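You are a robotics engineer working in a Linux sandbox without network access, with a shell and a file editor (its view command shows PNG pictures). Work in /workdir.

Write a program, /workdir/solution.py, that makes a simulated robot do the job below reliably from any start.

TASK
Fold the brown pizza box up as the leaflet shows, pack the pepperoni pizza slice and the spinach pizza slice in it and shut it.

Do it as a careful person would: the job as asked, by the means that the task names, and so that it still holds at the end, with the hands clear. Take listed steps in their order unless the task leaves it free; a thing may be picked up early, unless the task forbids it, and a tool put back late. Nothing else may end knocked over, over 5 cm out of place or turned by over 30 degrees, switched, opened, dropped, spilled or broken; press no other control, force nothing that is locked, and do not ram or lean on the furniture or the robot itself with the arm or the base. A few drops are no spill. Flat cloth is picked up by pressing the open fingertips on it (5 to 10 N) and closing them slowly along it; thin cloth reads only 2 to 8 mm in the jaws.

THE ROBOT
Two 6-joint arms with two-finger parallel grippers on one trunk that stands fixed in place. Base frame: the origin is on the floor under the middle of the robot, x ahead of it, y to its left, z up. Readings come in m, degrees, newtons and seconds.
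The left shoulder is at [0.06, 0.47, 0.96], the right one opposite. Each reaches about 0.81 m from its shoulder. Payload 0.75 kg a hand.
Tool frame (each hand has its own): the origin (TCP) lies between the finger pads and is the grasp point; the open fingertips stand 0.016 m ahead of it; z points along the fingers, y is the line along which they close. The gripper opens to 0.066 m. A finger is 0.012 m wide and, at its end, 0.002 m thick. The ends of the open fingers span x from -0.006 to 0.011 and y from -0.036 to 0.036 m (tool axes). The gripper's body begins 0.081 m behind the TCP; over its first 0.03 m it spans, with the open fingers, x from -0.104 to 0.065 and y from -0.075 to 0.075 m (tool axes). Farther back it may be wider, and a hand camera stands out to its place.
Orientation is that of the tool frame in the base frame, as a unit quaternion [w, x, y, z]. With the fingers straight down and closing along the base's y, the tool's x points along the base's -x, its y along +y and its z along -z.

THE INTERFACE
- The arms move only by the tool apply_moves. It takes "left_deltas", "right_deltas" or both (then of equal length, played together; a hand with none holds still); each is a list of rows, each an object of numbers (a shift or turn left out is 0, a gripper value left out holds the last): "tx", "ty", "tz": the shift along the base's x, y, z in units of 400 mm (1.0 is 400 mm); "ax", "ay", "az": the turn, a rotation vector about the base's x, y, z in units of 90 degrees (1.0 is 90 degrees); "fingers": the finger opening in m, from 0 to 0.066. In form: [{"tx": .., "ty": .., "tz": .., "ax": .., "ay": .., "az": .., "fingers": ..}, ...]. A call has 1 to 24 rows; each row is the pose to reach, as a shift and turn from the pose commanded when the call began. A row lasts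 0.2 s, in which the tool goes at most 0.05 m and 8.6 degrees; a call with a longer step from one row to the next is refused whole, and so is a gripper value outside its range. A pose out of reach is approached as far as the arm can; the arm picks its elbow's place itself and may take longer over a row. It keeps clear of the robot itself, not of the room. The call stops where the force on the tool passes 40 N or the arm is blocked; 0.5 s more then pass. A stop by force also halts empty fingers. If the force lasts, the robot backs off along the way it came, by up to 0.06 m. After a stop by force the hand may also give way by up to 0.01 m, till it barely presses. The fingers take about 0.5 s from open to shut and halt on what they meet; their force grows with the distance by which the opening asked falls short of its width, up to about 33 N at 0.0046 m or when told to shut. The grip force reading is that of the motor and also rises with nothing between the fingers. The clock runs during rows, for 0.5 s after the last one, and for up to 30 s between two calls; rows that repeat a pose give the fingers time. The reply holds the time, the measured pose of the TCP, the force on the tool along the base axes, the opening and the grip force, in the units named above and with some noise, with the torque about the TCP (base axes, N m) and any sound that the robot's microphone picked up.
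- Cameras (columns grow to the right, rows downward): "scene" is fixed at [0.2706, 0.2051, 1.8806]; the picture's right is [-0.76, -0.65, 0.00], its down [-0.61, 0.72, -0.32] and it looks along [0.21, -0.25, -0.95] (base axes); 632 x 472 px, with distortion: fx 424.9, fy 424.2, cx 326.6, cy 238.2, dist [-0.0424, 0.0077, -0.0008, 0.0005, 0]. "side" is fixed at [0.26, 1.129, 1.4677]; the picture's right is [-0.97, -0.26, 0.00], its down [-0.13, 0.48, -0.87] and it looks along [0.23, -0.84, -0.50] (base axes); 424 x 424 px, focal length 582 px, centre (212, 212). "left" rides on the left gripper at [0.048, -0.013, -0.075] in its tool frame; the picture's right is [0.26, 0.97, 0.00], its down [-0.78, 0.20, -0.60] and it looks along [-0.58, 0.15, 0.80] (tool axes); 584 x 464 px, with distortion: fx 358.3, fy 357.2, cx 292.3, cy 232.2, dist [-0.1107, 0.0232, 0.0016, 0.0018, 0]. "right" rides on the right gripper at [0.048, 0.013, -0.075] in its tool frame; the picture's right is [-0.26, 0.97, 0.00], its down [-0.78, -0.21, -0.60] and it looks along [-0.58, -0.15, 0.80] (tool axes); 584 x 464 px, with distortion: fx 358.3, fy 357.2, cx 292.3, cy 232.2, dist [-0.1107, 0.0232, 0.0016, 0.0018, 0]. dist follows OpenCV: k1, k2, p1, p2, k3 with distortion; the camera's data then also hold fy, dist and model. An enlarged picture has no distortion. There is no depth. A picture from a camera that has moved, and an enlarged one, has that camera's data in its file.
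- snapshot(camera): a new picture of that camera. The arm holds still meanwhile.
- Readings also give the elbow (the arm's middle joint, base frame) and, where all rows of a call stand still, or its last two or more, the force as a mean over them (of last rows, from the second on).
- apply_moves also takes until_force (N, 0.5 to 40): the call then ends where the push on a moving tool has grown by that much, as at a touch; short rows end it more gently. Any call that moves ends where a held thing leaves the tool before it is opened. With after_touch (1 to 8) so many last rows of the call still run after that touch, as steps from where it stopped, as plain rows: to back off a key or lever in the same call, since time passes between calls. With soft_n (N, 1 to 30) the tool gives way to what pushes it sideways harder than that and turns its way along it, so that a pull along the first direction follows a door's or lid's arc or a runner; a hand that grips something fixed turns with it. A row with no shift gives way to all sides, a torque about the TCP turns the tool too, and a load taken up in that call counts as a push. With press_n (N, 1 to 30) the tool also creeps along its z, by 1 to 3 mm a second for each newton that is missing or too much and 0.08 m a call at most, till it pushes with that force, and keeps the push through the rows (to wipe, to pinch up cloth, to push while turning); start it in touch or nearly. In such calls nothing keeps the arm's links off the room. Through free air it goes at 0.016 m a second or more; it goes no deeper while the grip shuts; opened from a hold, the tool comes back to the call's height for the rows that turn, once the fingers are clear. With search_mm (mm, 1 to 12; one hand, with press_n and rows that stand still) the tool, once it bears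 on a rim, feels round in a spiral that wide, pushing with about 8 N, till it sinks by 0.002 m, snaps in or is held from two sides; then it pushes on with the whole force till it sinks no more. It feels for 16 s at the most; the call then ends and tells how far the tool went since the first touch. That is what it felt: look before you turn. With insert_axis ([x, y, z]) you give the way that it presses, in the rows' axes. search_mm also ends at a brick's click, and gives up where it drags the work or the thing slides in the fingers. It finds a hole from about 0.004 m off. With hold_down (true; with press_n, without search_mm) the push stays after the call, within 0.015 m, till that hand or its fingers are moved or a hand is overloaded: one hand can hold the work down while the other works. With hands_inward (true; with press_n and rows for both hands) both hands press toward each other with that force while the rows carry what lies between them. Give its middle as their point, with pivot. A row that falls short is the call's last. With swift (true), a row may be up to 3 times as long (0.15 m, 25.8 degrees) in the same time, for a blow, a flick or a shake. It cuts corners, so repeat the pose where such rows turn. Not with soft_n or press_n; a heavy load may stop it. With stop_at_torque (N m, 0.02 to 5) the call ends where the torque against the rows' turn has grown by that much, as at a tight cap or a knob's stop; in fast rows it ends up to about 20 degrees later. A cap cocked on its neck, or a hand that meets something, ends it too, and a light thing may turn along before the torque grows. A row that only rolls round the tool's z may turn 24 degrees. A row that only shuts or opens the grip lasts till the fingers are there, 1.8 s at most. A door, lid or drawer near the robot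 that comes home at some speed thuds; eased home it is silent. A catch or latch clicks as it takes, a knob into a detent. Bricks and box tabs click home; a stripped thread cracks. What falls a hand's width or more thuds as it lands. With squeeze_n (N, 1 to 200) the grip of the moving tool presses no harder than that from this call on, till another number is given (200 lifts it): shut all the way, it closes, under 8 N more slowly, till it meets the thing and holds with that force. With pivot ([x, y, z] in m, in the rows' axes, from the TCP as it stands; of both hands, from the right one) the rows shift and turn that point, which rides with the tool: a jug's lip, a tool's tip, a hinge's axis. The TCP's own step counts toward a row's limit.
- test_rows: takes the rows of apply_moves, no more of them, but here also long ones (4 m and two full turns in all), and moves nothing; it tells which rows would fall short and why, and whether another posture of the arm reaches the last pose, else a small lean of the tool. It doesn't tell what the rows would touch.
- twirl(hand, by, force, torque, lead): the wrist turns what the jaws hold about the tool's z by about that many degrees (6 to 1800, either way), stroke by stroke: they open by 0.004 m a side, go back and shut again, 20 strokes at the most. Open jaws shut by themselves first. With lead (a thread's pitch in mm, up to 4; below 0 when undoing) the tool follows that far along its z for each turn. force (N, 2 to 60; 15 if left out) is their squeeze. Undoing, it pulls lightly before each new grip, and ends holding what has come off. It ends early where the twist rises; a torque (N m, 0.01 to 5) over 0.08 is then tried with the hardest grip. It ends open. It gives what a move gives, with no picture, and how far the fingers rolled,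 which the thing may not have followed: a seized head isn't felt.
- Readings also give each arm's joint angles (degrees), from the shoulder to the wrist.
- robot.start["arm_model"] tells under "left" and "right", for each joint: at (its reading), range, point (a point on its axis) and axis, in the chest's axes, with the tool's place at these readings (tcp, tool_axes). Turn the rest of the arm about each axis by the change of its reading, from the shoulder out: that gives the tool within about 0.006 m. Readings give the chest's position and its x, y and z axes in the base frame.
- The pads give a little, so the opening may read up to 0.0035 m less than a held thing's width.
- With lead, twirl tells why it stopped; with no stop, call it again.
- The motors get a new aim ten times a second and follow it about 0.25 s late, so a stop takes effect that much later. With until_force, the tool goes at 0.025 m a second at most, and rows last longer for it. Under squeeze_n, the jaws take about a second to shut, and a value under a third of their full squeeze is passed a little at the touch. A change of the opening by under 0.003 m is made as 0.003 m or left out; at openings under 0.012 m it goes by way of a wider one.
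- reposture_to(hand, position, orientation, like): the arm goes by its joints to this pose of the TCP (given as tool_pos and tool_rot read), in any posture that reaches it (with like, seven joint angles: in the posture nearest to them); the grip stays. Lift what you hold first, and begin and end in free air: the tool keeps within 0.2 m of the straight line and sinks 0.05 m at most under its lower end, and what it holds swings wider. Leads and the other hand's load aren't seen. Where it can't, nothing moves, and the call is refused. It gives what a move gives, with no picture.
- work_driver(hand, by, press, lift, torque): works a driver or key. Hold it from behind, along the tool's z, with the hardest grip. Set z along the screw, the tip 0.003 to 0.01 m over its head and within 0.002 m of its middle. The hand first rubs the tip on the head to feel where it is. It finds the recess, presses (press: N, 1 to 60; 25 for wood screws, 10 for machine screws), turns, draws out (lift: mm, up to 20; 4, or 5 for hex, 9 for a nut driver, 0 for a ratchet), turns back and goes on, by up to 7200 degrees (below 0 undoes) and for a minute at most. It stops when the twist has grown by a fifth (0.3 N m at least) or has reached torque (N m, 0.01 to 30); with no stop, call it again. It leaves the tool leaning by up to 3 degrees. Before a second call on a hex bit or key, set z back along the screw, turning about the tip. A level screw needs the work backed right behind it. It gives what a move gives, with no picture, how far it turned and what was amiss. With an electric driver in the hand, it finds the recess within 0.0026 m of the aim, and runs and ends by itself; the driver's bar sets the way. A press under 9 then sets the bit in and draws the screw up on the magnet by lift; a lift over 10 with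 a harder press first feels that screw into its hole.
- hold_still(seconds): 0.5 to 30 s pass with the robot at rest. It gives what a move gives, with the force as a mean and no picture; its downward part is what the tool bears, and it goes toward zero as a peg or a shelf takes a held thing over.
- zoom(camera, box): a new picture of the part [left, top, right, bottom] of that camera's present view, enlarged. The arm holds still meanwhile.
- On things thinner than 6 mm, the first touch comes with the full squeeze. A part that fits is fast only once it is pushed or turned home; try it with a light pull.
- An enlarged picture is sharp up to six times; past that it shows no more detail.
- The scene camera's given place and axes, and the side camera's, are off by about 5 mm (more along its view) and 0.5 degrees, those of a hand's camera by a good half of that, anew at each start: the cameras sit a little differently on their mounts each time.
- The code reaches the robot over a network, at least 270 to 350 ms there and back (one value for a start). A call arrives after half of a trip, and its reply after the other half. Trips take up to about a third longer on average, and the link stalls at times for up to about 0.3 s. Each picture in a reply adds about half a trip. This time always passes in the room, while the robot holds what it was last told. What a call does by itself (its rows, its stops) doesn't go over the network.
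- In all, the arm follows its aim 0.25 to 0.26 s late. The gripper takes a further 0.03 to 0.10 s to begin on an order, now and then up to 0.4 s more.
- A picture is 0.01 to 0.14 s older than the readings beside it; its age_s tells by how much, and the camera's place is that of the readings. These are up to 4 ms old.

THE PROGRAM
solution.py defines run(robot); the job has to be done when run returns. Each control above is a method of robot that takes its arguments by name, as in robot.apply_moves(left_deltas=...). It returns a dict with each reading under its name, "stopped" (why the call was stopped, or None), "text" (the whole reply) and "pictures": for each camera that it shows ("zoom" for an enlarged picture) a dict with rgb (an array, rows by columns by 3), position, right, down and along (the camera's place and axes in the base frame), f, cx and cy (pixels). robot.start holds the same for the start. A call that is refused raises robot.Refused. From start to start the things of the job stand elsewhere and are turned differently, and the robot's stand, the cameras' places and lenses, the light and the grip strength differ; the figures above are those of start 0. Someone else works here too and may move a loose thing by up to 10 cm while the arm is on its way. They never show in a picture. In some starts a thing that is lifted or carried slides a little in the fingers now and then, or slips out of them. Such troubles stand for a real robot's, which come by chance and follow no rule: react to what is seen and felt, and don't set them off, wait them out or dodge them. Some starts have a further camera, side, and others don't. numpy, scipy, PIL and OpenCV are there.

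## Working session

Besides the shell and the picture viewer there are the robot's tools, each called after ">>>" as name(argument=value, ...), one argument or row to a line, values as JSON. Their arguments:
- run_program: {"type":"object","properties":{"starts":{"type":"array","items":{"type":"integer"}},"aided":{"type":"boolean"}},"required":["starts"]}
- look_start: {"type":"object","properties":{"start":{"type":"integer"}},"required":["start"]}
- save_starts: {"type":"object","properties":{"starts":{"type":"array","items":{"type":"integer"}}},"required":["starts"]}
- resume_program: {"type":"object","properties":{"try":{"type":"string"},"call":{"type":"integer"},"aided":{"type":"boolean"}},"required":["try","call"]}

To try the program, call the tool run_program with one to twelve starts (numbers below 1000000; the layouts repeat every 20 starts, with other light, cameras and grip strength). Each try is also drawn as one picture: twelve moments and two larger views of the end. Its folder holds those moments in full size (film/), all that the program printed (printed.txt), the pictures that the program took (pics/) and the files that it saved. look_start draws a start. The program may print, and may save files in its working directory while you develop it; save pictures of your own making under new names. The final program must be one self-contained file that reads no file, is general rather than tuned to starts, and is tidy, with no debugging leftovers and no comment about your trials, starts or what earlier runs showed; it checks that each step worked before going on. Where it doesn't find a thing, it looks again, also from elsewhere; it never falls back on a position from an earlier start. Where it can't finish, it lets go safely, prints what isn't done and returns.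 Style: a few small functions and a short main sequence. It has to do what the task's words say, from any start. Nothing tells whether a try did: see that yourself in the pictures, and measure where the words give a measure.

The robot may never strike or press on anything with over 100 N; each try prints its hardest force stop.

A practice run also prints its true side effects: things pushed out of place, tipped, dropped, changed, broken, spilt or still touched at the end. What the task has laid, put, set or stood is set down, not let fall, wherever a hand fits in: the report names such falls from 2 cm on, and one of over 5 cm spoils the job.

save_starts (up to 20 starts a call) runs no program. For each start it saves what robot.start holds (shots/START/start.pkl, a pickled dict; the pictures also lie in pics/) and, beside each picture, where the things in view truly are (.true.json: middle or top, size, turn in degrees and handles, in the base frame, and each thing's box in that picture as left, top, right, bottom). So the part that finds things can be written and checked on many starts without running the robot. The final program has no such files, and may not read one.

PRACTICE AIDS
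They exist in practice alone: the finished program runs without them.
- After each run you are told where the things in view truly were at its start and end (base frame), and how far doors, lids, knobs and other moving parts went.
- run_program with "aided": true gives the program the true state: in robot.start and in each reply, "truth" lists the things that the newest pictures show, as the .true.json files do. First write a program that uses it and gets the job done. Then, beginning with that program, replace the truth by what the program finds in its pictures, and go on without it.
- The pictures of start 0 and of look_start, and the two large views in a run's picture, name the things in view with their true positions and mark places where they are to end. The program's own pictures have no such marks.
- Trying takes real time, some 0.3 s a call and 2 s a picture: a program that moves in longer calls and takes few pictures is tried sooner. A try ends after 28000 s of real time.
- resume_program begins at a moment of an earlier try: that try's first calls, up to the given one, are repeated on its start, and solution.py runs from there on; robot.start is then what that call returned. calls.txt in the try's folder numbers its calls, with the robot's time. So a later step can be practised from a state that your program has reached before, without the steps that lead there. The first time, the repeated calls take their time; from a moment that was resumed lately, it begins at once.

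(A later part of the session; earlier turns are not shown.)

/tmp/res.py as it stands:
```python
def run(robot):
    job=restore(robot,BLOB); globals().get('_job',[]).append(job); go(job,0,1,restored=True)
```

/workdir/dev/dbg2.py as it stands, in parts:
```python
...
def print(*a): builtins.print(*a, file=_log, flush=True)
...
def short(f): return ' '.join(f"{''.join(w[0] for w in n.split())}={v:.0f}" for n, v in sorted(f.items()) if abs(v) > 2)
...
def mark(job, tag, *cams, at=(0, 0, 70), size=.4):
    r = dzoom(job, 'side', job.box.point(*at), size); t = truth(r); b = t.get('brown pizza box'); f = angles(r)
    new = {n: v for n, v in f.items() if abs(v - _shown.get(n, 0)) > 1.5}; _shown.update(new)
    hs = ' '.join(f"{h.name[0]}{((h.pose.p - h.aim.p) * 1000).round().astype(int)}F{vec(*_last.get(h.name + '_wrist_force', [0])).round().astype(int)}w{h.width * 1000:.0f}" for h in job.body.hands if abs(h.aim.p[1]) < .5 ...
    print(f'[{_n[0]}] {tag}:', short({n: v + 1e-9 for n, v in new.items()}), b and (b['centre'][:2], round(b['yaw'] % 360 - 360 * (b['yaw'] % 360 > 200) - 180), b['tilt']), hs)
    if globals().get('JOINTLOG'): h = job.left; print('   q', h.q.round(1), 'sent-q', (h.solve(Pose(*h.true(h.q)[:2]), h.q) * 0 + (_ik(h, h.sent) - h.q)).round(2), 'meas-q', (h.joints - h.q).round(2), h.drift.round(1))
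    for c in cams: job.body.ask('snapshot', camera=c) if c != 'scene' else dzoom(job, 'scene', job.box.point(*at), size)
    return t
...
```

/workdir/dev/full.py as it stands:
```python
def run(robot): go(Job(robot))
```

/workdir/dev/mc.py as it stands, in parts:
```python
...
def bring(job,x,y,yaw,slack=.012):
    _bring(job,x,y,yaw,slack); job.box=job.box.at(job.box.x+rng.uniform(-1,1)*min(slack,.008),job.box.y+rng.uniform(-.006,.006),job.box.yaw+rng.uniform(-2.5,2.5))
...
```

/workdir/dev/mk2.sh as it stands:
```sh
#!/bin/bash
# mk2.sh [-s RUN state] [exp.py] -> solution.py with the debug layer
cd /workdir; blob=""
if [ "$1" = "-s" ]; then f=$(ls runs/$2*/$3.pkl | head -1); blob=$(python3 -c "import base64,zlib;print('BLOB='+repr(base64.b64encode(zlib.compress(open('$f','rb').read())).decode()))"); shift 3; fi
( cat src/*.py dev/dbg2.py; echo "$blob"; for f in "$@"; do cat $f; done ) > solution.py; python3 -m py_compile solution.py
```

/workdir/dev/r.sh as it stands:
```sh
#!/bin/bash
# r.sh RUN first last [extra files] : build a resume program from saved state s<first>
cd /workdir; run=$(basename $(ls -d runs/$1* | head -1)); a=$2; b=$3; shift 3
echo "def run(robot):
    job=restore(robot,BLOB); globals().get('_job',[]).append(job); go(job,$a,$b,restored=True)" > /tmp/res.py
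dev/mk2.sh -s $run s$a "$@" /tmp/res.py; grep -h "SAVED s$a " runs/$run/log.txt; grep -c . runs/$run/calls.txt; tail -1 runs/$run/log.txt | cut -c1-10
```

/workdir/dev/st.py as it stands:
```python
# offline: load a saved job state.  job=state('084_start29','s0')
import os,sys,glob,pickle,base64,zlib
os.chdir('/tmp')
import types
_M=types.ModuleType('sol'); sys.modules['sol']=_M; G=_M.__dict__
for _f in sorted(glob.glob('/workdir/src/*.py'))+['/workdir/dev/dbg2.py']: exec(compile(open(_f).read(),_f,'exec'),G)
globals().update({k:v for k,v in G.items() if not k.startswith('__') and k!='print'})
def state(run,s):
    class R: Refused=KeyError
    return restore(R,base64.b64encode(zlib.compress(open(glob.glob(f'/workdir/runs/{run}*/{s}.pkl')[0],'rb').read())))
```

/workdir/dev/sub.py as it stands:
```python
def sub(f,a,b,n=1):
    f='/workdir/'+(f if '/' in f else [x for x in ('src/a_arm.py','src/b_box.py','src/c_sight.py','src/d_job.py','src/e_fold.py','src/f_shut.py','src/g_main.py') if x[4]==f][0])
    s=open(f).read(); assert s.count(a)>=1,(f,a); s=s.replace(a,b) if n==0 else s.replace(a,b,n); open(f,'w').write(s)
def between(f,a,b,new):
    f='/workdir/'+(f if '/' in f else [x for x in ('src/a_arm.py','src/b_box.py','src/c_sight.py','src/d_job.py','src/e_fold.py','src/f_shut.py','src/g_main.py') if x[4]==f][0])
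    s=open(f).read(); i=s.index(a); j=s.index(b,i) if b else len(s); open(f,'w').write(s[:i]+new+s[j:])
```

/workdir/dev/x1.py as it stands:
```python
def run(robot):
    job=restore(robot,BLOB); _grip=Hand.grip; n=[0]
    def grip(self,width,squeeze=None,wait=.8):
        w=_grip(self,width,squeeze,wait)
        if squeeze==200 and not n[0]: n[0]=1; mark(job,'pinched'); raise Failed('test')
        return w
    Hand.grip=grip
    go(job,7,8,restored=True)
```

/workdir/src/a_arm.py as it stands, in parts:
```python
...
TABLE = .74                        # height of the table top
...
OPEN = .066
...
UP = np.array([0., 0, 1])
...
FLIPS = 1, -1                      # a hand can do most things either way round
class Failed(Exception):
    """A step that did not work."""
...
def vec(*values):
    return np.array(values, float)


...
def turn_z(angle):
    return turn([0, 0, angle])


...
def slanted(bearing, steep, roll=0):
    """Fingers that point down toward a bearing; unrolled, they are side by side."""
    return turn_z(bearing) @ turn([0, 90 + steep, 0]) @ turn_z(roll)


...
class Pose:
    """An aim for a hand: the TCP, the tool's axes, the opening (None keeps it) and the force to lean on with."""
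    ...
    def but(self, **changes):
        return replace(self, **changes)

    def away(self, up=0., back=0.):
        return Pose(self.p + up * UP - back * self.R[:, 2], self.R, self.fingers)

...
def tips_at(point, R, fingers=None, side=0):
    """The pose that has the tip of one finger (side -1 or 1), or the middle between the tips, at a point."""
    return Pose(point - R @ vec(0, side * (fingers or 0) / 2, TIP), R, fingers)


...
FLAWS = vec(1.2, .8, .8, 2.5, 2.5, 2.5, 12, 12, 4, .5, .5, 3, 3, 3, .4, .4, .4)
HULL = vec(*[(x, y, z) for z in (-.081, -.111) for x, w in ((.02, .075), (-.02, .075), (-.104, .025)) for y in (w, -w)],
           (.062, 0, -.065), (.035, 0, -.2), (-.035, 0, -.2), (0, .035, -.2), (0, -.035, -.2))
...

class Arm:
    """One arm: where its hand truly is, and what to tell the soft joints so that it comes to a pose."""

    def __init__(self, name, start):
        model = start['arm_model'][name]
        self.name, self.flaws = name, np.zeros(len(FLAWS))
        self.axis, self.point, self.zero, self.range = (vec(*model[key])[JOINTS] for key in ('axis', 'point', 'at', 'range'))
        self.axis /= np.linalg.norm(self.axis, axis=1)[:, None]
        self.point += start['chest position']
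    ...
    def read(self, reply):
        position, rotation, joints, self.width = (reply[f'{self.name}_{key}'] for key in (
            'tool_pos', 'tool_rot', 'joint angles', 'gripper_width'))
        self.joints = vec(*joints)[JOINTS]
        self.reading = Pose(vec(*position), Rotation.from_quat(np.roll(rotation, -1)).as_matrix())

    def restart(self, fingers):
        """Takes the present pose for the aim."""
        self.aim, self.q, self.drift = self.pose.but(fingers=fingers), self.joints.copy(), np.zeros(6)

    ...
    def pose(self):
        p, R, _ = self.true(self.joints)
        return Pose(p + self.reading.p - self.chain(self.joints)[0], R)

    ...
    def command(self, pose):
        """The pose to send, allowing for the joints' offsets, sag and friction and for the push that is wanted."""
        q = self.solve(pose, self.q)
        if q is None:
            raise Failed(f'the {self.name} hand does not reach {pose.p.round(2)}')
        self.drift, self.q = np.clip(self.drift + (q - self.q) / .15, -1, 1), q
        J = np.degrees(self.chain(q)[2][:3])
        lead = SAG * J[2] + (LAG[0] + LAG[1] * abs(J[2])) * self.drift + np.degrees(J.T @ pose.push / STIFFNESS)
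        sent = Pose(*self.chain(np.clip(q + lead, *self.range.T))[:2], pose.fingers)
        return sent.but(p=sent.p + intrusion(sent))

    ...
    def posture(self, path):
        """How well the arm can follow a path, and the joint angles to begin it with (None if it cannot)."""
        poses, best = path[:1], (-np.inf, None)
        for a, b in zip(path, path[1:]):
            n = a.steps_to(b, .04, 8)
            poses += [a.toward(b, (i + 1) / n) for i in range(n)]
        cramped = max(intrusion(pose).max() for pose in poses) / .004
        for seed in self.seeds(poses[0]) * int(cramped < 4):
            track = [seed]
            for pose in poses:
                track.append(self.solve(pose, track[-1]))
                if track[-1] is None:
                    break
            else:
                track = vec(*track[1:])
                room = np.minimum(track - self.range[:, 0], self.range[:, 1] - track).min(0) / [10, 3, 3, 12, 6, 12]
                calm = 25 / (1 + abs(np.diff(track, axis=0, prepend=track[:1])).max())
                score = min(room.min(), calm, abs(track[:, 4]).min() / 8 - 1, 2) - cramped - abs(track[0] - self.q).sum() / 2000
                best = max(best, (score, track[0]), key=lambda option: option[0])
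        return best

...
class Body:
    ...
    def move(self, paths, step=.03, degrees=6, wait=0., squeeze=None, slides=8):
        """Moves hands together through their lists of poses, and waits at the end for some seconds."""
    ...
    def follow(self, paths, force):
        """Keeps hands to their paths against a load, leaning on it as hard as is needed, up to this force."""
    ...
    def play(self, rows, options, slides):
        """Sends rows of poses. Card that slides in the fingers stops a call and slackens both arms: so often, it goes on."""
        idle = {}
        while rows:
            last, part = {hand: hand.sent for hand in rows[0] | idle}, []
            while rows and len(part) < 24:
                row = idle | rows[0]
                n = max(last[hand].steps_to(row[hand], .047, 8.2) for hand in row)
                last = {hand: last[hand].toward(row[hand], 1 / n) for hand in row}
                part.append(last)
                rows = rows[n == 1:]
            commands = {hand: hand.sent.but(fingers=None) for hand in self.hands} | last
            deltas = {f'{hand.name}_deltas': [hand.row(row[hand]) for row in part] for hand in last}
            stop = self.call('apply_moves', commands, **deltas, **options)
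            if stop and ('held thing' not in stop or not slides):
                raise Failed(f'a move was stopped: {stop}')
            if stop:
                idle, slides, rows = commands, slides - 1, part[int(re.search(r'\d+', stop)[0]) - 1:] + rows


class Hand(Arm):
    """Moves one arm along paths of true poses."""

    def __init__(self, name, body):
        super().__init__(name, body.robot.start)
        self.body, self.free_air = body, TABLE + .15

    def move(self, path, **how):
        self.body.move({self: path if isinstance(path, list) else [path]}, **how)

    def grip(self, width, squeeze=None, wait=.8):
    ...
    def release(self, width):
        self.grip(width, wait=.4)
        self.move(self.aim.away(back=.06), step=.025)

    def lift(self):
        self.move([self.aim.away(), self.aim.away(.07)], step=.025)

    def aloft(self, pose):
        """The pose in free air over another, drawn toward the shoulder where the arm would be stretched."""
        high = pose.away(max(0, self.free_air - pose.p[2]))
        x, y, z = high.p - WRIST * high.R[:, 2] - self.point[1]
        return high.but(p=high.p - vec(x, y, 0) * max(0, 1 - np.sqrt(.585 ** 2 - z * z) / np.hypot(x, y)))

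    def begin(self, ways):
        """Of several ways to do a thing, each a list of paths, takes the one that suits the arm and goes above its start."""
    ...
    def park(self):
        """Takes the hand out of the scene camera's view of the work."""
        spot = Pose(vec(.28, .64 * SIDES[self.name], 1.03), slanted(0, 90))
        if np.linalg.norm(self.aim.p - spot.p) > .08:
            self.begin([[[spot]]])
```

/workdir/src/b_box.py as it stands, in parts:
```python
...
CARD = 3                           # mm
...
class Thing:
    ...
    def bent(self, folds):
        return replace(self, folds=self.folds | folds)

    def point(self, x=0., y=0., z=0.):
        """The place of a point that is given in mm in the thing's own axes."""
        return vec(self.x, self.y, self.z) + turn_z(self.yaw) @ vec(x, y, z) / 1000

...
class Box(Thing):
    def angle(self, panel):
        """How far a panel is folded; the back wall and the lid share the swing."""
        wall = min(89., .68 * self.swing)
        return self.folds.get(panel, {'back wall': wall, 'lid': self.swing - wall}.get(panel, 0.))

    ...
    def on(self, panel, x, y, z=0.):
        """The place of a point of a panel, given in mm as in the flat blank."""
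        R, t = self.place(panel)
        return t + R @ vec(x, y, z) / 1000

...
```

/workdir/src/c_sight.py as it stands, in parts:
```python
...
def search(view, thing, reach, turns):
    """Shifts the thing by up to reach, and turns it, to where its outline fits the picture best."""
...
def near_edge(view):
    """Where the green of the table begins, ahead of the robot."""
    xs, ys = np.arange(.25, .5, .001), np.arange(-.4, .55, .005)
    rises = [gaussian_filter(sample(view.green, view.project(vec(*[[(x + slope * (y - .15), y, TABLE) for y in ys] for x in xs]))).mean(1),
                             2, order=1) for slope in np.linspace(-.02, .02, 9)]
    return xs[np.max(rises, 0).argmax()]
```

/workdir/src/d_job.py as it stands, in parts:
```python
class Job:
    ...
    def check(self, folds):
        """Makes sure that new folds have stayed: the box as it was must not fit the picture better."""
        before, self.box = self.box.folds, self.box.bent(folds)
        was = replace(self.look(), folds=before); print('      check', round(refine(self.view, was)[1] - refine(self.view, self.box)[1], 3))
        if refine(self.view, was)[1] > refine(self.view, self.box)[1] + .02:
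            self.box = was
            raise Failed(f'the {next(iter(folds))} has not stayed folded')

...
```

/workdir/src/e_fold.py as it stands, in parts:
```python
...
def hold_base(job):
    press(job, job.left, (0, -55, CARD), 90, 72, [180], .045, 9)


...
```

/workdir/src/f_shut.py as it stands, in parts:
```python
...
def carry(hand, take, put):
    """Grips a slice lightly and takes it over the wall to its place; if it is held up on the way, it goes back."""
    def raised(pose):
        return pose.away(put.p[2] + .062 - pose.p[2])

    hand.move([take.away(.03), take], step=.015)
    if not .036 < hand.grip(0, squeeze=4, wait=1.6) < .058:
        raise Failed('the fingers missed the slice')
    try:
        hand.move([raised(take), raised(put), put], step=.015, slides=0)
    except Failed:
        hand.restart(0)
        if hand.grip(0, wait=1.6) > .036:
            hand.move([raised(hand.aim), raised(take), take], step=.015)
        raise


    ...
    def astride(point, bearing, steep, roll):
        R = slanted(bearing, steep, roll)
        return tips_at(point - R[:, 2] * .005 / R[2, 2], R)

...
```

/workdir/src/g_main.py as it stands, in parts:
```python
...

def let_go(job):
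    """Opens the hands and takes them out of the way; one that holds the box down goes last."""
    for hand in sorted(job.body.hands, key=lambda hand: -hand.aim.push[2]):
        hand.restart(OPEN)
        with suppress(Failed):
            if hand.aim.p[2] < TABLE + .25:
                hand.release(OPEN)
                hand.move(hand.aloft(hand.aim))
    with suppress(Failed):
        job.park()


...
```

```bash
cd /workdir && cut -c1-400 runs/087*/log.txt
```

```text
1 30 0.72:0.367m(10,16) 0.74:0.367m(10,16) 0.76:0.350m(11,16) 0.78:0.336m(-9,16) 0.8:0.309m(11,7) 0.82:0.297m(23,7)
left hand would fall short: row 7, 8, 9, 10, 11, 12, 13, 14, 15, 16, 17, 18, 19, 20, 21, 22, 23, 24 (row 7: the arm would meet the robot's body; short by 0.005 m and 0.0 degrees; no clear posture reaches the last pose from here)
1 45 0.72:0.324m(4,16) 0.74:0.318m(-0,7) 0.76:0.304m(14,7) 0.78:0.296m(22,7) 0.8:0.296m(16,7) 0.82:0.295m(1,1)
1 57 0.72:0.294m(15,7) 0.74:0.291m(18,7) 0.76:0.290m(19,7) 0.78:0.290m(9,7) 0.8:0.286m(7,1) 0.82:0.256m(-6,1)
1 75 0.72:0.272m(15,7) 0.74:0.272m(13,7) 0.76:0.272m(7,1) 0.78:0.266m(2,1) 0.8:0.245m(-18,1) 0.82:0.236m(-38,1)
1 90 0.72:0.250m(11,1) 0.74:0.251m(10,1) 0.76:0.249m(0,1) 0.78:0.234m(-20,1) 0.8:0.231m(-40,1) 0.82:0.223m(-44,12)
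-1 30 0.72:0.367m(10,15) 0.74:0.367m(10,15) 0.76:0.339m(11,15) 0.78:0.307m(13,6) 0.8:0.297m(23,6) 0.82:0.297m(23,6)
left hand would fall short: row 9, 10, 11, 12, 13, 14, 15, 16, 17, 18, 19, 20, 21, 22, 23, 24 (row 9: the arm would meet the robot's body; short by 0.007 m and 0.0 degrees; no clear posture reaches the last pose from here)
-1 45 0.72:0.315m(4,15) 0.74:0.293m(25,6) 0.76:0.296m(22,6) 0.78:0.297m(21,6) 0.8:0.296m(16,6) 0.82:0.295m(1,0)
-1 57 0.72:0.283m(26,6) 0.74:0.291m(18,6) 0.76:0.291m(18,6) 0.78:0.291m(9,6) 0.8:0.286m(7,0) 0.82:0.255m(-6,0)
-1 75 0.72:0.273m(14,6) 0.74:0.273m(13,6) 0.76:0.272m(7,0) 0.78:0.266m(2,0) 0.8:0.245m(-18,0) 0.82:0.235m(-38,0)
-1 90 0.72:0.367j(-106,0) 0.74:0.367j(-106,0) 0.76:0.367j(-106,0) 0.78:0.367j(-106,0) 0.8:0.367j(-106,0) 0.82:0.367j(-106,0)
1 30 0.72:0.367m(10,16) 0.74:0.367m(10,16) 0.76:0.350m(11,16) 0.78:0.336m(-9,16) 0.8:0.309m(11,7) 0.82:0.297m(23,7)
left hand would fall short: row 7, 8, 9, 10, 11, 12, 13, 14, 15, 16, 17, 18, 19, 20, 21, 22, 23, 24 (row 7: the arm would meet the robot's body; short by 0.005 m and 0.0 degrees; no clear posture reaches the last pose from here)
1 45 0.72:0.324m(4,16) 0.74:0.318m(-0,7) 0.76:0.304m(14,7) 0.78:0.296m(22,7) 0.8:0.296m(16,7) 0.82:0.295m(1,1)
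1 57 0.72:0.294m(15,7) 0.74:0.291m(18,7) 0.76:0.290m(19,7) 0.78:0.290m(9,7) 0.8:0.286m(7,1) 0.82:0.256m(-6,1)
1 75 0.72:0.272m(15,7) 0.74:0.272m(13,7) 0.76:0.272m(7,1) 0.78:0.266m(2,1) 0.8:0.245m(-18,1) 0.82:0.236m(-38,1)
1 90 0.72:0.250m(11,1) 0.74:0.251m(10,1) 0.76:0.249m(0,1) 0.78:0.234m(-20,1) 0.8:0.231m(-40,1) 0.82:0.223m(-44,12)
-1 30 0.72:0.367m(10,15) 0.74:0.367m(10,15) 0.76:0.339m(11,15) 0.78:0.307m(13,6) 0.8:0.297m(23,6) 0.82:0.297m(23,6)
left hand would fall short: row 9, 10, 11, 12, 13, 14, 15, 16, 17, 18, 19, 20, 21, 22, 23, 24 (row 9: the arm would meet the robot's body; short by 0.007 m and 0.0 degrees; no clear posture reaches the last pose from here)
-1 45 0.72:0.315m(4,15) 0.74:0.293m(25,6) 0.76:0.296m(22,6) 0.78:0.297m(21,6) 0.8:0.296m(16,6) 0.82:0.295m(1,0)
-1 57 0.72:0.283m(26,6) 0.74:0.291m(18,6) 0.76:0.291m(18,6) 0.78:0.291m(9,6) 0.8:0.286m(7,0) 0.82:0.255m(-6,0)
-1 75 0.72:0.273m(14,6) 0.74:0.273m(13,6) 0.76:0.272m(7,0) 0.78:0.266m(2,0) 0.8:0.245m(-18,0) 0.82:0.235m(-38,0)
-1 90 0.72:0.367j(-106,0) 0.74:0.367j(-106,0) 0.76:0.367j(-106,0) 0.78:0.367j(-106,0) 0.8:0.367j(-106,0) 0.82:0.367j(-106,0)
```

```bash
cd /workdir && sed -n '108,122p' runs/086_start29/calls.txt | cut -c1-420; ls runs/086_start29 | head -20
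```

```text
108 204.8 s reposture_to
109 206.5 s apply_moves
110 207.0 s zoom
111 210.2 s apply_moves
112 211.4 s apply_moves
113 211.8 s zoom
114 212.5 s zoom
115 214.2 s apply_moves
116 215.7 s apply_moves
117 216.8 s apply_moves
118 217.9 s apply_moves
119 218.4 s zoom
120 218.9 s zoom
121 220.3 s apply_moves
122 222.1 s apply_moves
calls.txt
film
film.png
log.txt
looks.pkl
pics
printed.txt
s0.pkl
s1.pkl
solution.py
```

```bash
cd /workdir && cat > /tmp/e.py <<'E'
exec(open('/workdir/dev/sub.py').read())
between('a','HULL = vec(','class Arm','''# Points on the gripper's body, its camera and the wrist, in the tool's axes.
HULL = vec(*[(x, y, z) for z in (-.081, -.111) for x, w in ((.02, .075), (-.02, .075), (-.104, .025)) for y in (w, -w)],
           (.062, 0, -.065), *[turn_z(angle) @ (.035, 0, z) for z in np.arange(-.22, -.11, .005) for angle in range(0, 360, 45)])
TRUNK = .178, .837                 # a hand has to keep ahead of this x, or above this z


def intrusion(pose):
    """How far a hand would have to go forward to be clear of the robot's trunk."""
    x, _, z = (pose.p + HULL @ pose.R.T).T
    return np.max(TRUNK[0] - x[z < TRUNK[1]], initial=0)


''')
sub('a','sent.but(p=sent.p + intrusion(sent))','sent.but(p=sent.p + vec(intrusion(sent), 0, 0))')
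sub('a','max(intrusion(pose).max() for pose in poses) / .004','max(map(intrusion, poses)) / .005')
between('a',"            if stop and ('held thing' not in stop","\n\nclass Hand",'''            if stop and not (stops and re.search(r'held thing|short by 0.00\\d* m and [0-3]\\.', stop)):
                raise Failed(f'a move was stopped: {stop}')
            if stop:
                done = int(re.search(r'\\d+', stop)[0]) - ('held thing' in stop)
                idle, stops, rows = commands, stops - 1, part[done:] + rows
''')
sub('a','slides','stops',0); sub('f','slides=0','stops=0')
sub('a','"""Sends rows of poses. Card that stops in the fingers stops a call and slackens both arms: so often, it goes on."""',
 '"""Sends rows of poses, and goes on after so many harmless stops: card slid in the fingers, or a row fell just short."""')
between('g','def let_go','    with suppress(Failed):\n        job.park()','''def let_go(job):
    """Opens the hands and takes them out of the way; one that holds the box down goes last."""
    for hand in sorted(job.body.hands, key=lambda hand: -hand.aim.push[2]):
        hand.restart(OPEN)
        with suppress(Failed):
            if hand.aim.p[2] < TABLE + .25:
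                hand.release(OPEN)
        hand.restart(OPEN)
        with suppress(Failed):
            hand.move(hand.aloft(hand.aim))
''')
E
python3 /tmp/e.py; grep -n "stops\|slid" src/a_arm.py; cat > /tmp/b.py <<'E'
exec(open('/workdir/dev/st.py').read())
import re
for l in open('/workdir/runs/087_start29/log.txt'):
    m=re.match(r'(-?1) (\d+) ',l)
    if m: print(m[1],m[2],[round(1000*intrusion(Pose(vec(float(x),.21,float(z)),slanted(0,int(m[2]),90*int(m[1]))))) for z,x in re.findall(r'([\d.]+):([\d.]+)m',l)])
E
python3 /tmp/b.py; dev/r.sh 084_start29 0 1
```

```text
244:    def move(self, paths, step=.03, degrees=6, wait=0., squeeze=None, stops=8):
253:        self.play(rows + rows[-1:] * round(wait / .2), {'squeeze_n': squeeze} if squeeze else {}, stops)
267:    def play(self, rows, options, stops):
268:        """Sends rows of poses, and goes on after so many harmless stops: card slid in the fingers, or a row fell just short."""
281:            if stop and not (stops and re.search(r'held thing|short by 0.00\d* m and [0-3]\.', stop)):
285:                idle, stops, rows = commands, stops - 1, part[done:] + rows
1 30 [19, 19, 27, 7, 3, 15]
1 45 [20, 5, 6, 14, 14, 0]
1 57 [7, 10, 11, 11, 0, 0]
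1 75 [7, 7, 0, 0, 0, 0]
1 90 [3, 2, 0, 0, 0, 0]
-1 30 [19, 19, 38, 36, 15, 15]
-1 45 [29, 30, 14, 13, 14, 0]
-1 57 [18, 10, 10, 10, 0, 0]
-1 75 [6, 6, 0, 0, 0, 0]
-1 90 []
SAVED s0 at call 82
120
[119] fail
```

```bash
cd /workdir && sed -i 's/^TRUNK = .178, .837 /TRUNK = .178, .84  /' src/a_arm.py && grep -n "^TRUNK" src/a_arm.py && dev/r.sh 084_start29 0 1
```

```text
96:TRUNK = .178, .84                  # a hand has to keep ahead of this x, or above this z
SAVED s0 at call 82
120
[119] fail
```

>>> resume_program(
  try="084_start29",
  call=82,
  aided=true,
)

```text
start 29: the program ran to its end; ended at 343 s after 83 calls; force stops 0; side effects: none; picture: runs/088_start29/film.png
truly, at the start (base frame, m): brown pizza box middle [0.478, 0.203, 0.741], turned -174.0 degrees; pepperoni pizza slice middle [0.599, -0.297, 0.763], turned -76.0 degrees; brown pizza box inside top [0.478, 0.201, 0.743], turned -174.0 degrees; spinach pizza slice middle [0.732, -0.271, 0.763], turned -83.0 degrees; brown pizza box right side middle [0.362, 0.191, 0.741], turned to 0.0 degrees (shut 90.0, open 0.0); brown pizza box right back ear middle [0.375, 0.071, 0.741], turned to 0.0 degrees (shut 90.0, open 0.0); brown pizza box right front ear middle [0.35, 0.313, 0.741], turned to -0.0 degrees (shut 90.0, open 0.0); brown pizza box back wall middle [0.49, 0.083, 0.741], turned to -0.0 degrees (shut 90.0, open 0.0); brown pizza box front wall middle [0.465, 0.323, 0.741], turned to -0.0 degrees (shut 90.0, open 0.0); brown pizza box wall top middle [0.462, 0.35, 0.741], turned to -0.0 degrees (shut 90.0, open 0.0); brown pizza box inner wall middle [0.46, 0.377, 0.741], turned to 0.0 degrees (shut 90.0, open 0.0); brown pizza box left side middle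 [0.593, 0.215, 0.741], turned to 0.0 degrees (shut 90.0, open 0.0); brown pizza box right lid wing middle [0.397, -0.046, 0.741], turned to 0.0 degrees (shut 90.0, open 0.0); brown pizza box left back ear middle [0.605, 0.095, 0.741], turned to 0.0 degrees (shut 90.0, open 0.0); brown pizza box lid middle [0.502, -0.032, 0.741], turned to 0.0 degrees (shut 90.0, open 0.0); brown pizza box left front ear middle [0.58, 0.337, 0.741], turned to -0.0 degrees (shut 90.0, open 0.0)
truly, at the end (base frame, m): brown pizza box middle [0.431, 0.195, 0.742], turned 0.0 degrees; pepperoni pizza slice middle [0.599, -0.297, 0.763], turned -76.0 degrees; brown pizza box inside top [0.431, 0.197, 0.743], turned 0.0 degrees; spinach pizza slice middle [0.732, -0.271, 0.763], turned -83.0 degrees; brown pizza box lid flap middle [0.43, 0.542, 0.742], turned to 0.2 degrees (shut 90.0, open 0.0); brown pizza box left lid wing middle [0.324, 0.434, 0.742], turned to 0.8 degrees (shut 90.0, open 0.0); brown pizza box lid middle [0.43, 0.431, 0.741], turned to 0.1 degrees (shut 90.0, open 0.0); brown pizza box left back ear middle [0.335, 0.315, 0.765], turned to -1.2 degrees (shut 90.0, open 0.0); brown pizza box right lid wing middle [0.536, 0.435, 0.742], turned to 1.1 degrees (shut 90.0, open 0.0)
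truly, parts that move: brown pizza box right side turns from 90 (shut) to 0 (open) degrees: 0 at the start, 0 to 141.6 on the way, 82.2 at the end; brown pizza box right back ear turns from 90 (shut) to 0 (open) degrees: 0 at the start, -11.9 to 0 on the way, -1 at the end; brown pizza box right front ear turns from 90 (shut) to 0 (open) degrees: -0 at the start, -11.6 to -0 on the way, -1 at the end; brown pizza box back wall turns from 90 (shut) to 0 (open) degrees: -0 at the start, -1.6 to 0.5 on the way, -0.1 at the end; brown pizza box front wall turns from 90 (shut) to 0 (open) degrees: -0 at the start, -0 to 0.4 on the way, 0.4 at the end; brown pizza box wall top turns from 90 (shut) to 0 (open) degrees: -0 at the start, -0 to -0 on the way, 0 at the end; brown pizza box inner wall turns from 90 (shut) to 0 (open) degrees: 0 at the start, 0 to 0 on the way, 0 at the end; brown pizza box left side turns from 90 (shut) to 0 (open) degrees: 0 at the start, 0 to 140.8 on the way, 79.8 at the end
```

```bash
cd /workdir && cut -c1-200 runs/088_start29/log.txt | grep -v "look\|confirm"
```

```text
SAVED s0 at call 0
== 0 fold_side right
TEXT 4 ["left joints allow a turn about the tool's z of: [200.0, -150.0]", "right joints allow a turn about the tool's z of: [200.0, -140.0]"]
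TEXT 30 ["left hand out of reach, approached as far as the arm can: row 6 (row 6: the arm would meet the robot's body; short by 0.004 m and 0.0 degrees)"]
[33] scooped: rs=39 ([0.423, 0.243], 2, 2) l[-3  1  2]F[ 2 -2 -7]w2
[41] bent: rbe=-12 rfe=-12 rs=142 ([0.426, 0.244], 2, 0) l[-2  0  4]F[-8  4  5]w3
      check -0.191
SAVED s1 at call 47
== 1 fold_side left
[67] scooped: ls=38 rs=82 ([0.427, 0.197], -179, 2) l[0 0 0]F[ 0 -3 -7]w3
[75] bent: lbe=-13 lfe=-13 ls=141 ([0.432, 0.194], -180, 0) l[ 0 -1  2]F[-9  4  9]w3
      check -0.22
[82] end:  ([0.431, 0.195], -180, 0) 
```

```bash
cd /workdir && cat > /tmp/e.py <<'E'
exec(open('/workdir/dev/sub.py').read())
between('e','def roll_front','def lock_front','''# The folds of the front wall, the wall top and the inner wall, the fingers' slant, and the backing finger's gap in mm.
ROLL = [(89, 62, 8, 68, 40), (89, 70, 14, 70, 30), (89, 80, 15, 72, 25), (89, 85, 20, 75, 20),
        (89, 87, 30, 78, 15), (89, 89, 38, 80, 10), (89, 91, 48, 83, 6), (89, 93, 57, 87, 2)]


def rolling_way(box, flip):
    """One finger raises the front wall and rolls the inner wall over, while the other comes to back the front wall."""
    def facing(steep):
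        return box.facing(-90, steep, -90 * flip)

    def on_inner(wall, top, inner, steep, gap, Y=186):
        now, R = box.bent({'front wall': wall, 'wall top': top, 'inner wall': inner}), facing(steep)
        tip = now.on('inner wall', -5, Y, -CARD / 2)
        opening = (now.on('wall top', -5, 144.6) - tip) @ R[:, 1] * flip + (CARD / 2 + gap) / 1000
        return tips_at(tip, R, np.clip(opening, 0, OPEN), -flip)

    if box.angle('inner wall'):                # sprung back half rolled, it has to be raised by the backing finger
        first, *rising = [tips_at(box.bent({'front wall': wall}).on('front wall', -5, 133, -CARD / 2), facing(60), OPEN, flip)
                          for wall in (30, 55, 70, 87)]
        rolling = [on_inner(*stage[:4], 2) for stage in ROLL[3:]]
    else:
        first = tips_at(box.point(-5, 182, 42), facing(65), OPEN, -flip)
        rising = [on_inner(*folds, 65, 70, Y) for *folds, Y in ((40, 42, 2, 165), (55, 44, 2, 165), (72, 48, 3, 170), (86, 54, 4, 178))]
        rolling = [on_inner(*stage) for stage in ROLL]
    return ([first.away(.08), first], rising, rolling,
            [tips_at(box.point(-5, 93, z), facing(steep), 0.) for z, steep in ((17, 93), (24, 73), (20, 90))])


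def roll_front(job):
    """Rolls the inner wall over the ears, and rocks it between the fingers till it stands on the base."""
    bring(job, .05, .077, -188, slack=.02)
    hold_base(job)
    hand = job.right
    behind, rising, rolling, (straddling, rocked, astride) = hand.begin([rolling_way(job.box, flip) for flip in FLIPS])
    hand.move(behind)
    hand.move(rising, step=.005); mark(job, 'risen')
    job.box = job.box.bent({'front wall': 51, 'wall top': 57, 'inner wall': 34})
    job.body.follow({hand: rolling}, 14); mark(job, f'rolled {hand.aim.push.round(1)}')
    for _ in range(6):
        hand.move(straddling.but(fingers=.026), step=.003)
        hand.grip(0, squeeze=200); mark(job, 'pinched')
        hand.move(rocked, degrees=2, wait=.8); mark(job, 'rocked')
        if hand.width < .016:
            hand.move(astride, degrees=3, wait=.4); mark(job, 'astride')
        if hand.width < .011:
            break
    else:
        raise Failed('the inner wall does not go down')
    with suppress(Failed):
        hand.move(astride.but(push=-17 * UP), squeeze=12, wait=1.2); mark(job, 'down')
    hand.move(hand.pose, wait=.4); mark(job, 'open')
    hand.release(.04)
    job.left.lift()
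    job.check({'front wall': 90, 'wall top': 90, 'inner wall': 90, 'left side': 89, 'right side': 89})


''')
E
python3 /tmp/e.py; for d in runs/07[6-9]* runs/084*; do echo -n "$(basename $d):$(grep -c 'rocked' $d/log.txt 2>/dev/null) "; done; dev/mk2.sh -s 078_start27 s7 dev/x1.py
```

```text
076_start16:1 076_start19:1 076_start3:1 076_start4:0 076_start9:0 077_start22:1 077_start25:1 077_start26:0 077_start27:0 077_start28:1 077_start30:0 078_start26:1 078_start27:3 078_start30:1 078_start31:1 078_start32:1 078_start33:1 078_start34:1 078_start35:1 079_start35:1 084_start29:0 084_start36:1 084_start37:1 084_start38:1 
```

>>> resume_program(
  try="078_start27",
  call=349,
  aided=true,
)

```text
start 27: the program ran to its end; ended at 898 s after 104 calls; force stops 0; side effects: none; picture: runs/089_start27/film.png
truly, at the start (base frame, m): brown pizza box middle [0.487, 0.235, 0.741], turned 170.0 degrees; pepperoni pizza slice middle [0.524, -0.237, 0.763], turned -94.0 degrees; brown pizza box inside top [0.487, 0.233, 0.743], turned 170.0 degrees; spinach pizza slice middle [0.658, -0.254, 0.763], turned -101.0 degrees; brown pizza box right back ear middle [0.352, 0.137, 0.741], turned to 0.0 degrees (shut 90.0, open 0.0); brown pizza box right side middle [0.373, 0.255, 0.741], turned to 0.0 degrees (shut 90.0, open 0.0); brown pizza box back wall middle [0.466, 0.116, 0.741], turned to -0.0 degrees (shut 90.0, open 0.0); brown pizza box right lid wing middle [0.34, 0.017, 0.741], turned to 0.0 degrees (shut 90.0, open 0.0); brown pizza box right front ear middle [0.395, 0.375, 0.741], turned to -0.0 degrees (shut 90.0, open 0.0); brown pizza box lid middle [0.445, 0.002, 0.741], turned to 0.0 degrees (shut 90.0, open 0.0); brown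 pizza box front wall middle [0.508, 0.353, 0.741], turned to -0.0 degrees (shut 90.0, open 0.0); brown pizza box left back ear middle [0.579, 0.096, 0.741], turned to 0.0 degrees (shut 90.0, open 0.0); brown pizza box left side middle [0.601, 0.214, 0.741], turned to 0.0 degrees (shut 90.0, open 0.0); brown pizza box wall top middle [0.513, 0.38, 0.741], turned to -0.0 degrees (shut 90.0, open 0.0); brown pizza box inner wall middle [0.518, 0.407, 0.741], turned to 0.0 degrees (shut 90.0, open 0.0); brown pizza box left lid wing middle [0.549, -0.02, 0.741], turned to 0.0 degrees (shut 90.0, open 0.0)
truly, at the end (base frame, m): brown pizza box middle [0.385, 0.084, 0.742], turned -7.0 degrees; pepperoni pizza slice middle [0.524, -0.237, 0.763], turned -94.0 degrees; brown pizza box inside top [0.385, 0.086, 0.743], turned -7.0 degrees; spinach pizza slice middle [0.658, -0.254, 0.763], turned -101.0 degrees; brown pizza box lid flap middle [0.427, 0.429, 0.742], turned to 0.1 degrees (shut 90.0, open 0.0); brown pizza box left lid wing middle [0.309, 0.334, 0.742], turned to 0.7 degrees (shut 90.0, open 0.0)
truly, parts that move: brown pizza box right back ear turns from 90 (shut) to 0 (open) degrees: 0 at the start, 0 to 90.1 on the way, 77.7 at the end; brown pizza box right side turns from 90 (shut) to 0 (open) degrees: 0 at the start, 0 to 91.7 on the way, 89.2 at the end; brown pizza box back wall turns from 90 (shut) to 0 (open) degrees: -0 at the start, -0.7 to 0.2 on the way, -0.1 at the end; brown pizza box right lid wing turns from 90 (shut) to 0 (open) degrees: 0 at the start, 0 to 0.5 on the way, 0.5 at the end; brown pizza box right front ear turns from 90 (shut) to 0 (open) degrees: -0 at the start, -0 to 102.7 on the way, 89.6 at the end; brown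 pizza box lid turns from 90 (shut) to 0 (open) degrees: 0 at the start, -0.2 to 0.1 on the way, 0.1 at the end; brown pizza box front wall turns from 90 (shut) to 0 (open) degrees: -0 at the start, -0 to 91.5 on the way, 89.4 at the end; brown pizza box left back ear turns from 90 (shut) to 0 (open) degrees: 0 at the start, 0 to 88.4 on the way, 86.4 at the end
```

```bash
cd /workdir && cut -c1-200 runs/089*/log.txt | grep -v "confirm\|TEXT"
```

```text
SAVED s7 at call 0
== 7 roll_front
[1]   look (0.391,0.079,-187) 0.98 d=[-3.4 -4.5] -0.5 
[10] risen: fw=77 iw=3 lbe=88 lfe=88 ls=83 rbe=88 rfe=90 rs=83 wt=64 ([0.394, 0.084], -187, 0) l[-1  0 -2]F[ 0  0 16]w45 r[ 3 -4  2]F[ -7 -10   2]w65
[29] rolled [ 0.2 -2.4 -1.8]: fw=89 iw=52 lfe=90 ls=90 rs=90 wt=97 ([0.394, 0.084], -187, 0) l[-1  0 -2]F[ 0  1 15]w45 r[-2  1  1]F[-10 -10   6]w27
[32] pinched: iw=63 wt=96 ([0.393, 0.084], -187, 0) l[-1  0 -2]F[ 0  0 14]w45 r[-2  6  4]F[-5 -7  4]w20
roll_front: test
[33] MISS:  ([0.393, 0.084], -187, 0) l[-1  0 -2]F[ 0  0 14]w45 r[-2  6  4]F[-5 -7  4]w20
[43]   look (0.385,0.080,-188) 0.98 d=[-3.2 -6. ] -0.9 
[51] risen: fw=80 iw=33 ls=82 rbe=78 rs=82 wt=56 ([0.388, 0.086], -187, 0) l[-1  0 -2]F[ 1  0 14]w45 r[ 3 -3 -2]F[ -8 -12   3]w66
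STOP 60 stopped in row 1 (right hand): the held thing left the tool; the commanded pose is now the measured one
STOP 62 stopped in row 1 (right hand): the held thing left the tool; the commanded pose is now the measured one
[65] rolled [ 0.6 -0.8  0.3]: fw=88 iw=56 ls=90 rs=90 wt=94 ([0.39, 0.087], -186, 0) l[ 0  1 -2]F[ 4 -3 17]w45 r[2 2 1]F[-6 -8  3]w27
[68] pinched: iw=72 wt=90 ([0.388, 0.085], -186, 0) l[-1  0 -1]F[ 5 -3 16]w45 r[1 5 3]F[ -6 -11   3]w19
[70] rocked: iw=109 wt=70 ([0.386, 0.084], -187, 0) l[-3 -2 -2]F[ 3 -3 16]w45 r[-2  1 -2]F[11 18 -7]w14
[72] astride: fw=90 wt=72 ([0.386, 0.083], -187, 0) l[-3 -2 -2]F[ 2 -2 18]w45 r[-2 -1  0]F[-13 -19   9]w8
HEARD 73 ['heard: click, click']
[74] down: iw=99 wt=82 ([0.386, 0.083], -187, 0) l[-3 -2 -2]F[ 1 -2 17]w45 r[ -4  -1 -14]F[ 8 12 14]w9
[76] open:  ([0.386, 0.083], -187, 0) l[-3 -2 -2]F[ 2 -2 17]w45 r[ 0  0 -1]F[ -6 -10   8]w9
[84]   look (0.383,0.079,-188) 0.96 d=[-2.3 -5.1] -0.8 
      check -0.317
SAVED s8 at call 84
== 8 lock_front
[85]   look (0.383,0.079,-188) 0.95 d=[-2.4 -5.1] -0.8 
[91] pressed: iw=90 wt=89 ([0.385, 0.084], -187, 0) r[-3  0 -2]F[-1 -1 26]w50
[94]   look (0.383,0.079,-188) 0.93 d=[-2.5 -5.3] -0.8 
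[100] pressed:  ([0.385, 0.084], -187, 0) r[-3  1 -2]F[-2  0 26]w50
[103] end:  ([0.385, 0.084], -187, 0) 
```

```bash
cd /workdir && cat > /tmp/e.py <<'E'
exec(open('/workdir/dev/sub.py').read())
between('g','def let_go','    with suppress(Failed):\n        job.park()','''def let_go(job):
    """Opens what is shut and takes the hands out of the way; one that holds the box down goes last."""
    for hand in sorted(job.body.hands, key=lambda hand: -hand.aim.push[2]):
        opening = OPEN if hand.aim.fingers < .04 else hand.aim.fingers
        hand.restart(opening)
        with suppress(Failed):
            if hand.aim.p[2] < TABLE + .25:
                hand.release(opening)
        hand.restart(opening)
        with suppress(Failed):
            hand.move(hand.aloft(hand.aim))
''')
E
python3 /tmp/e.py
dev/mk2.sh dev/full.py
```

```text
(no output)
```

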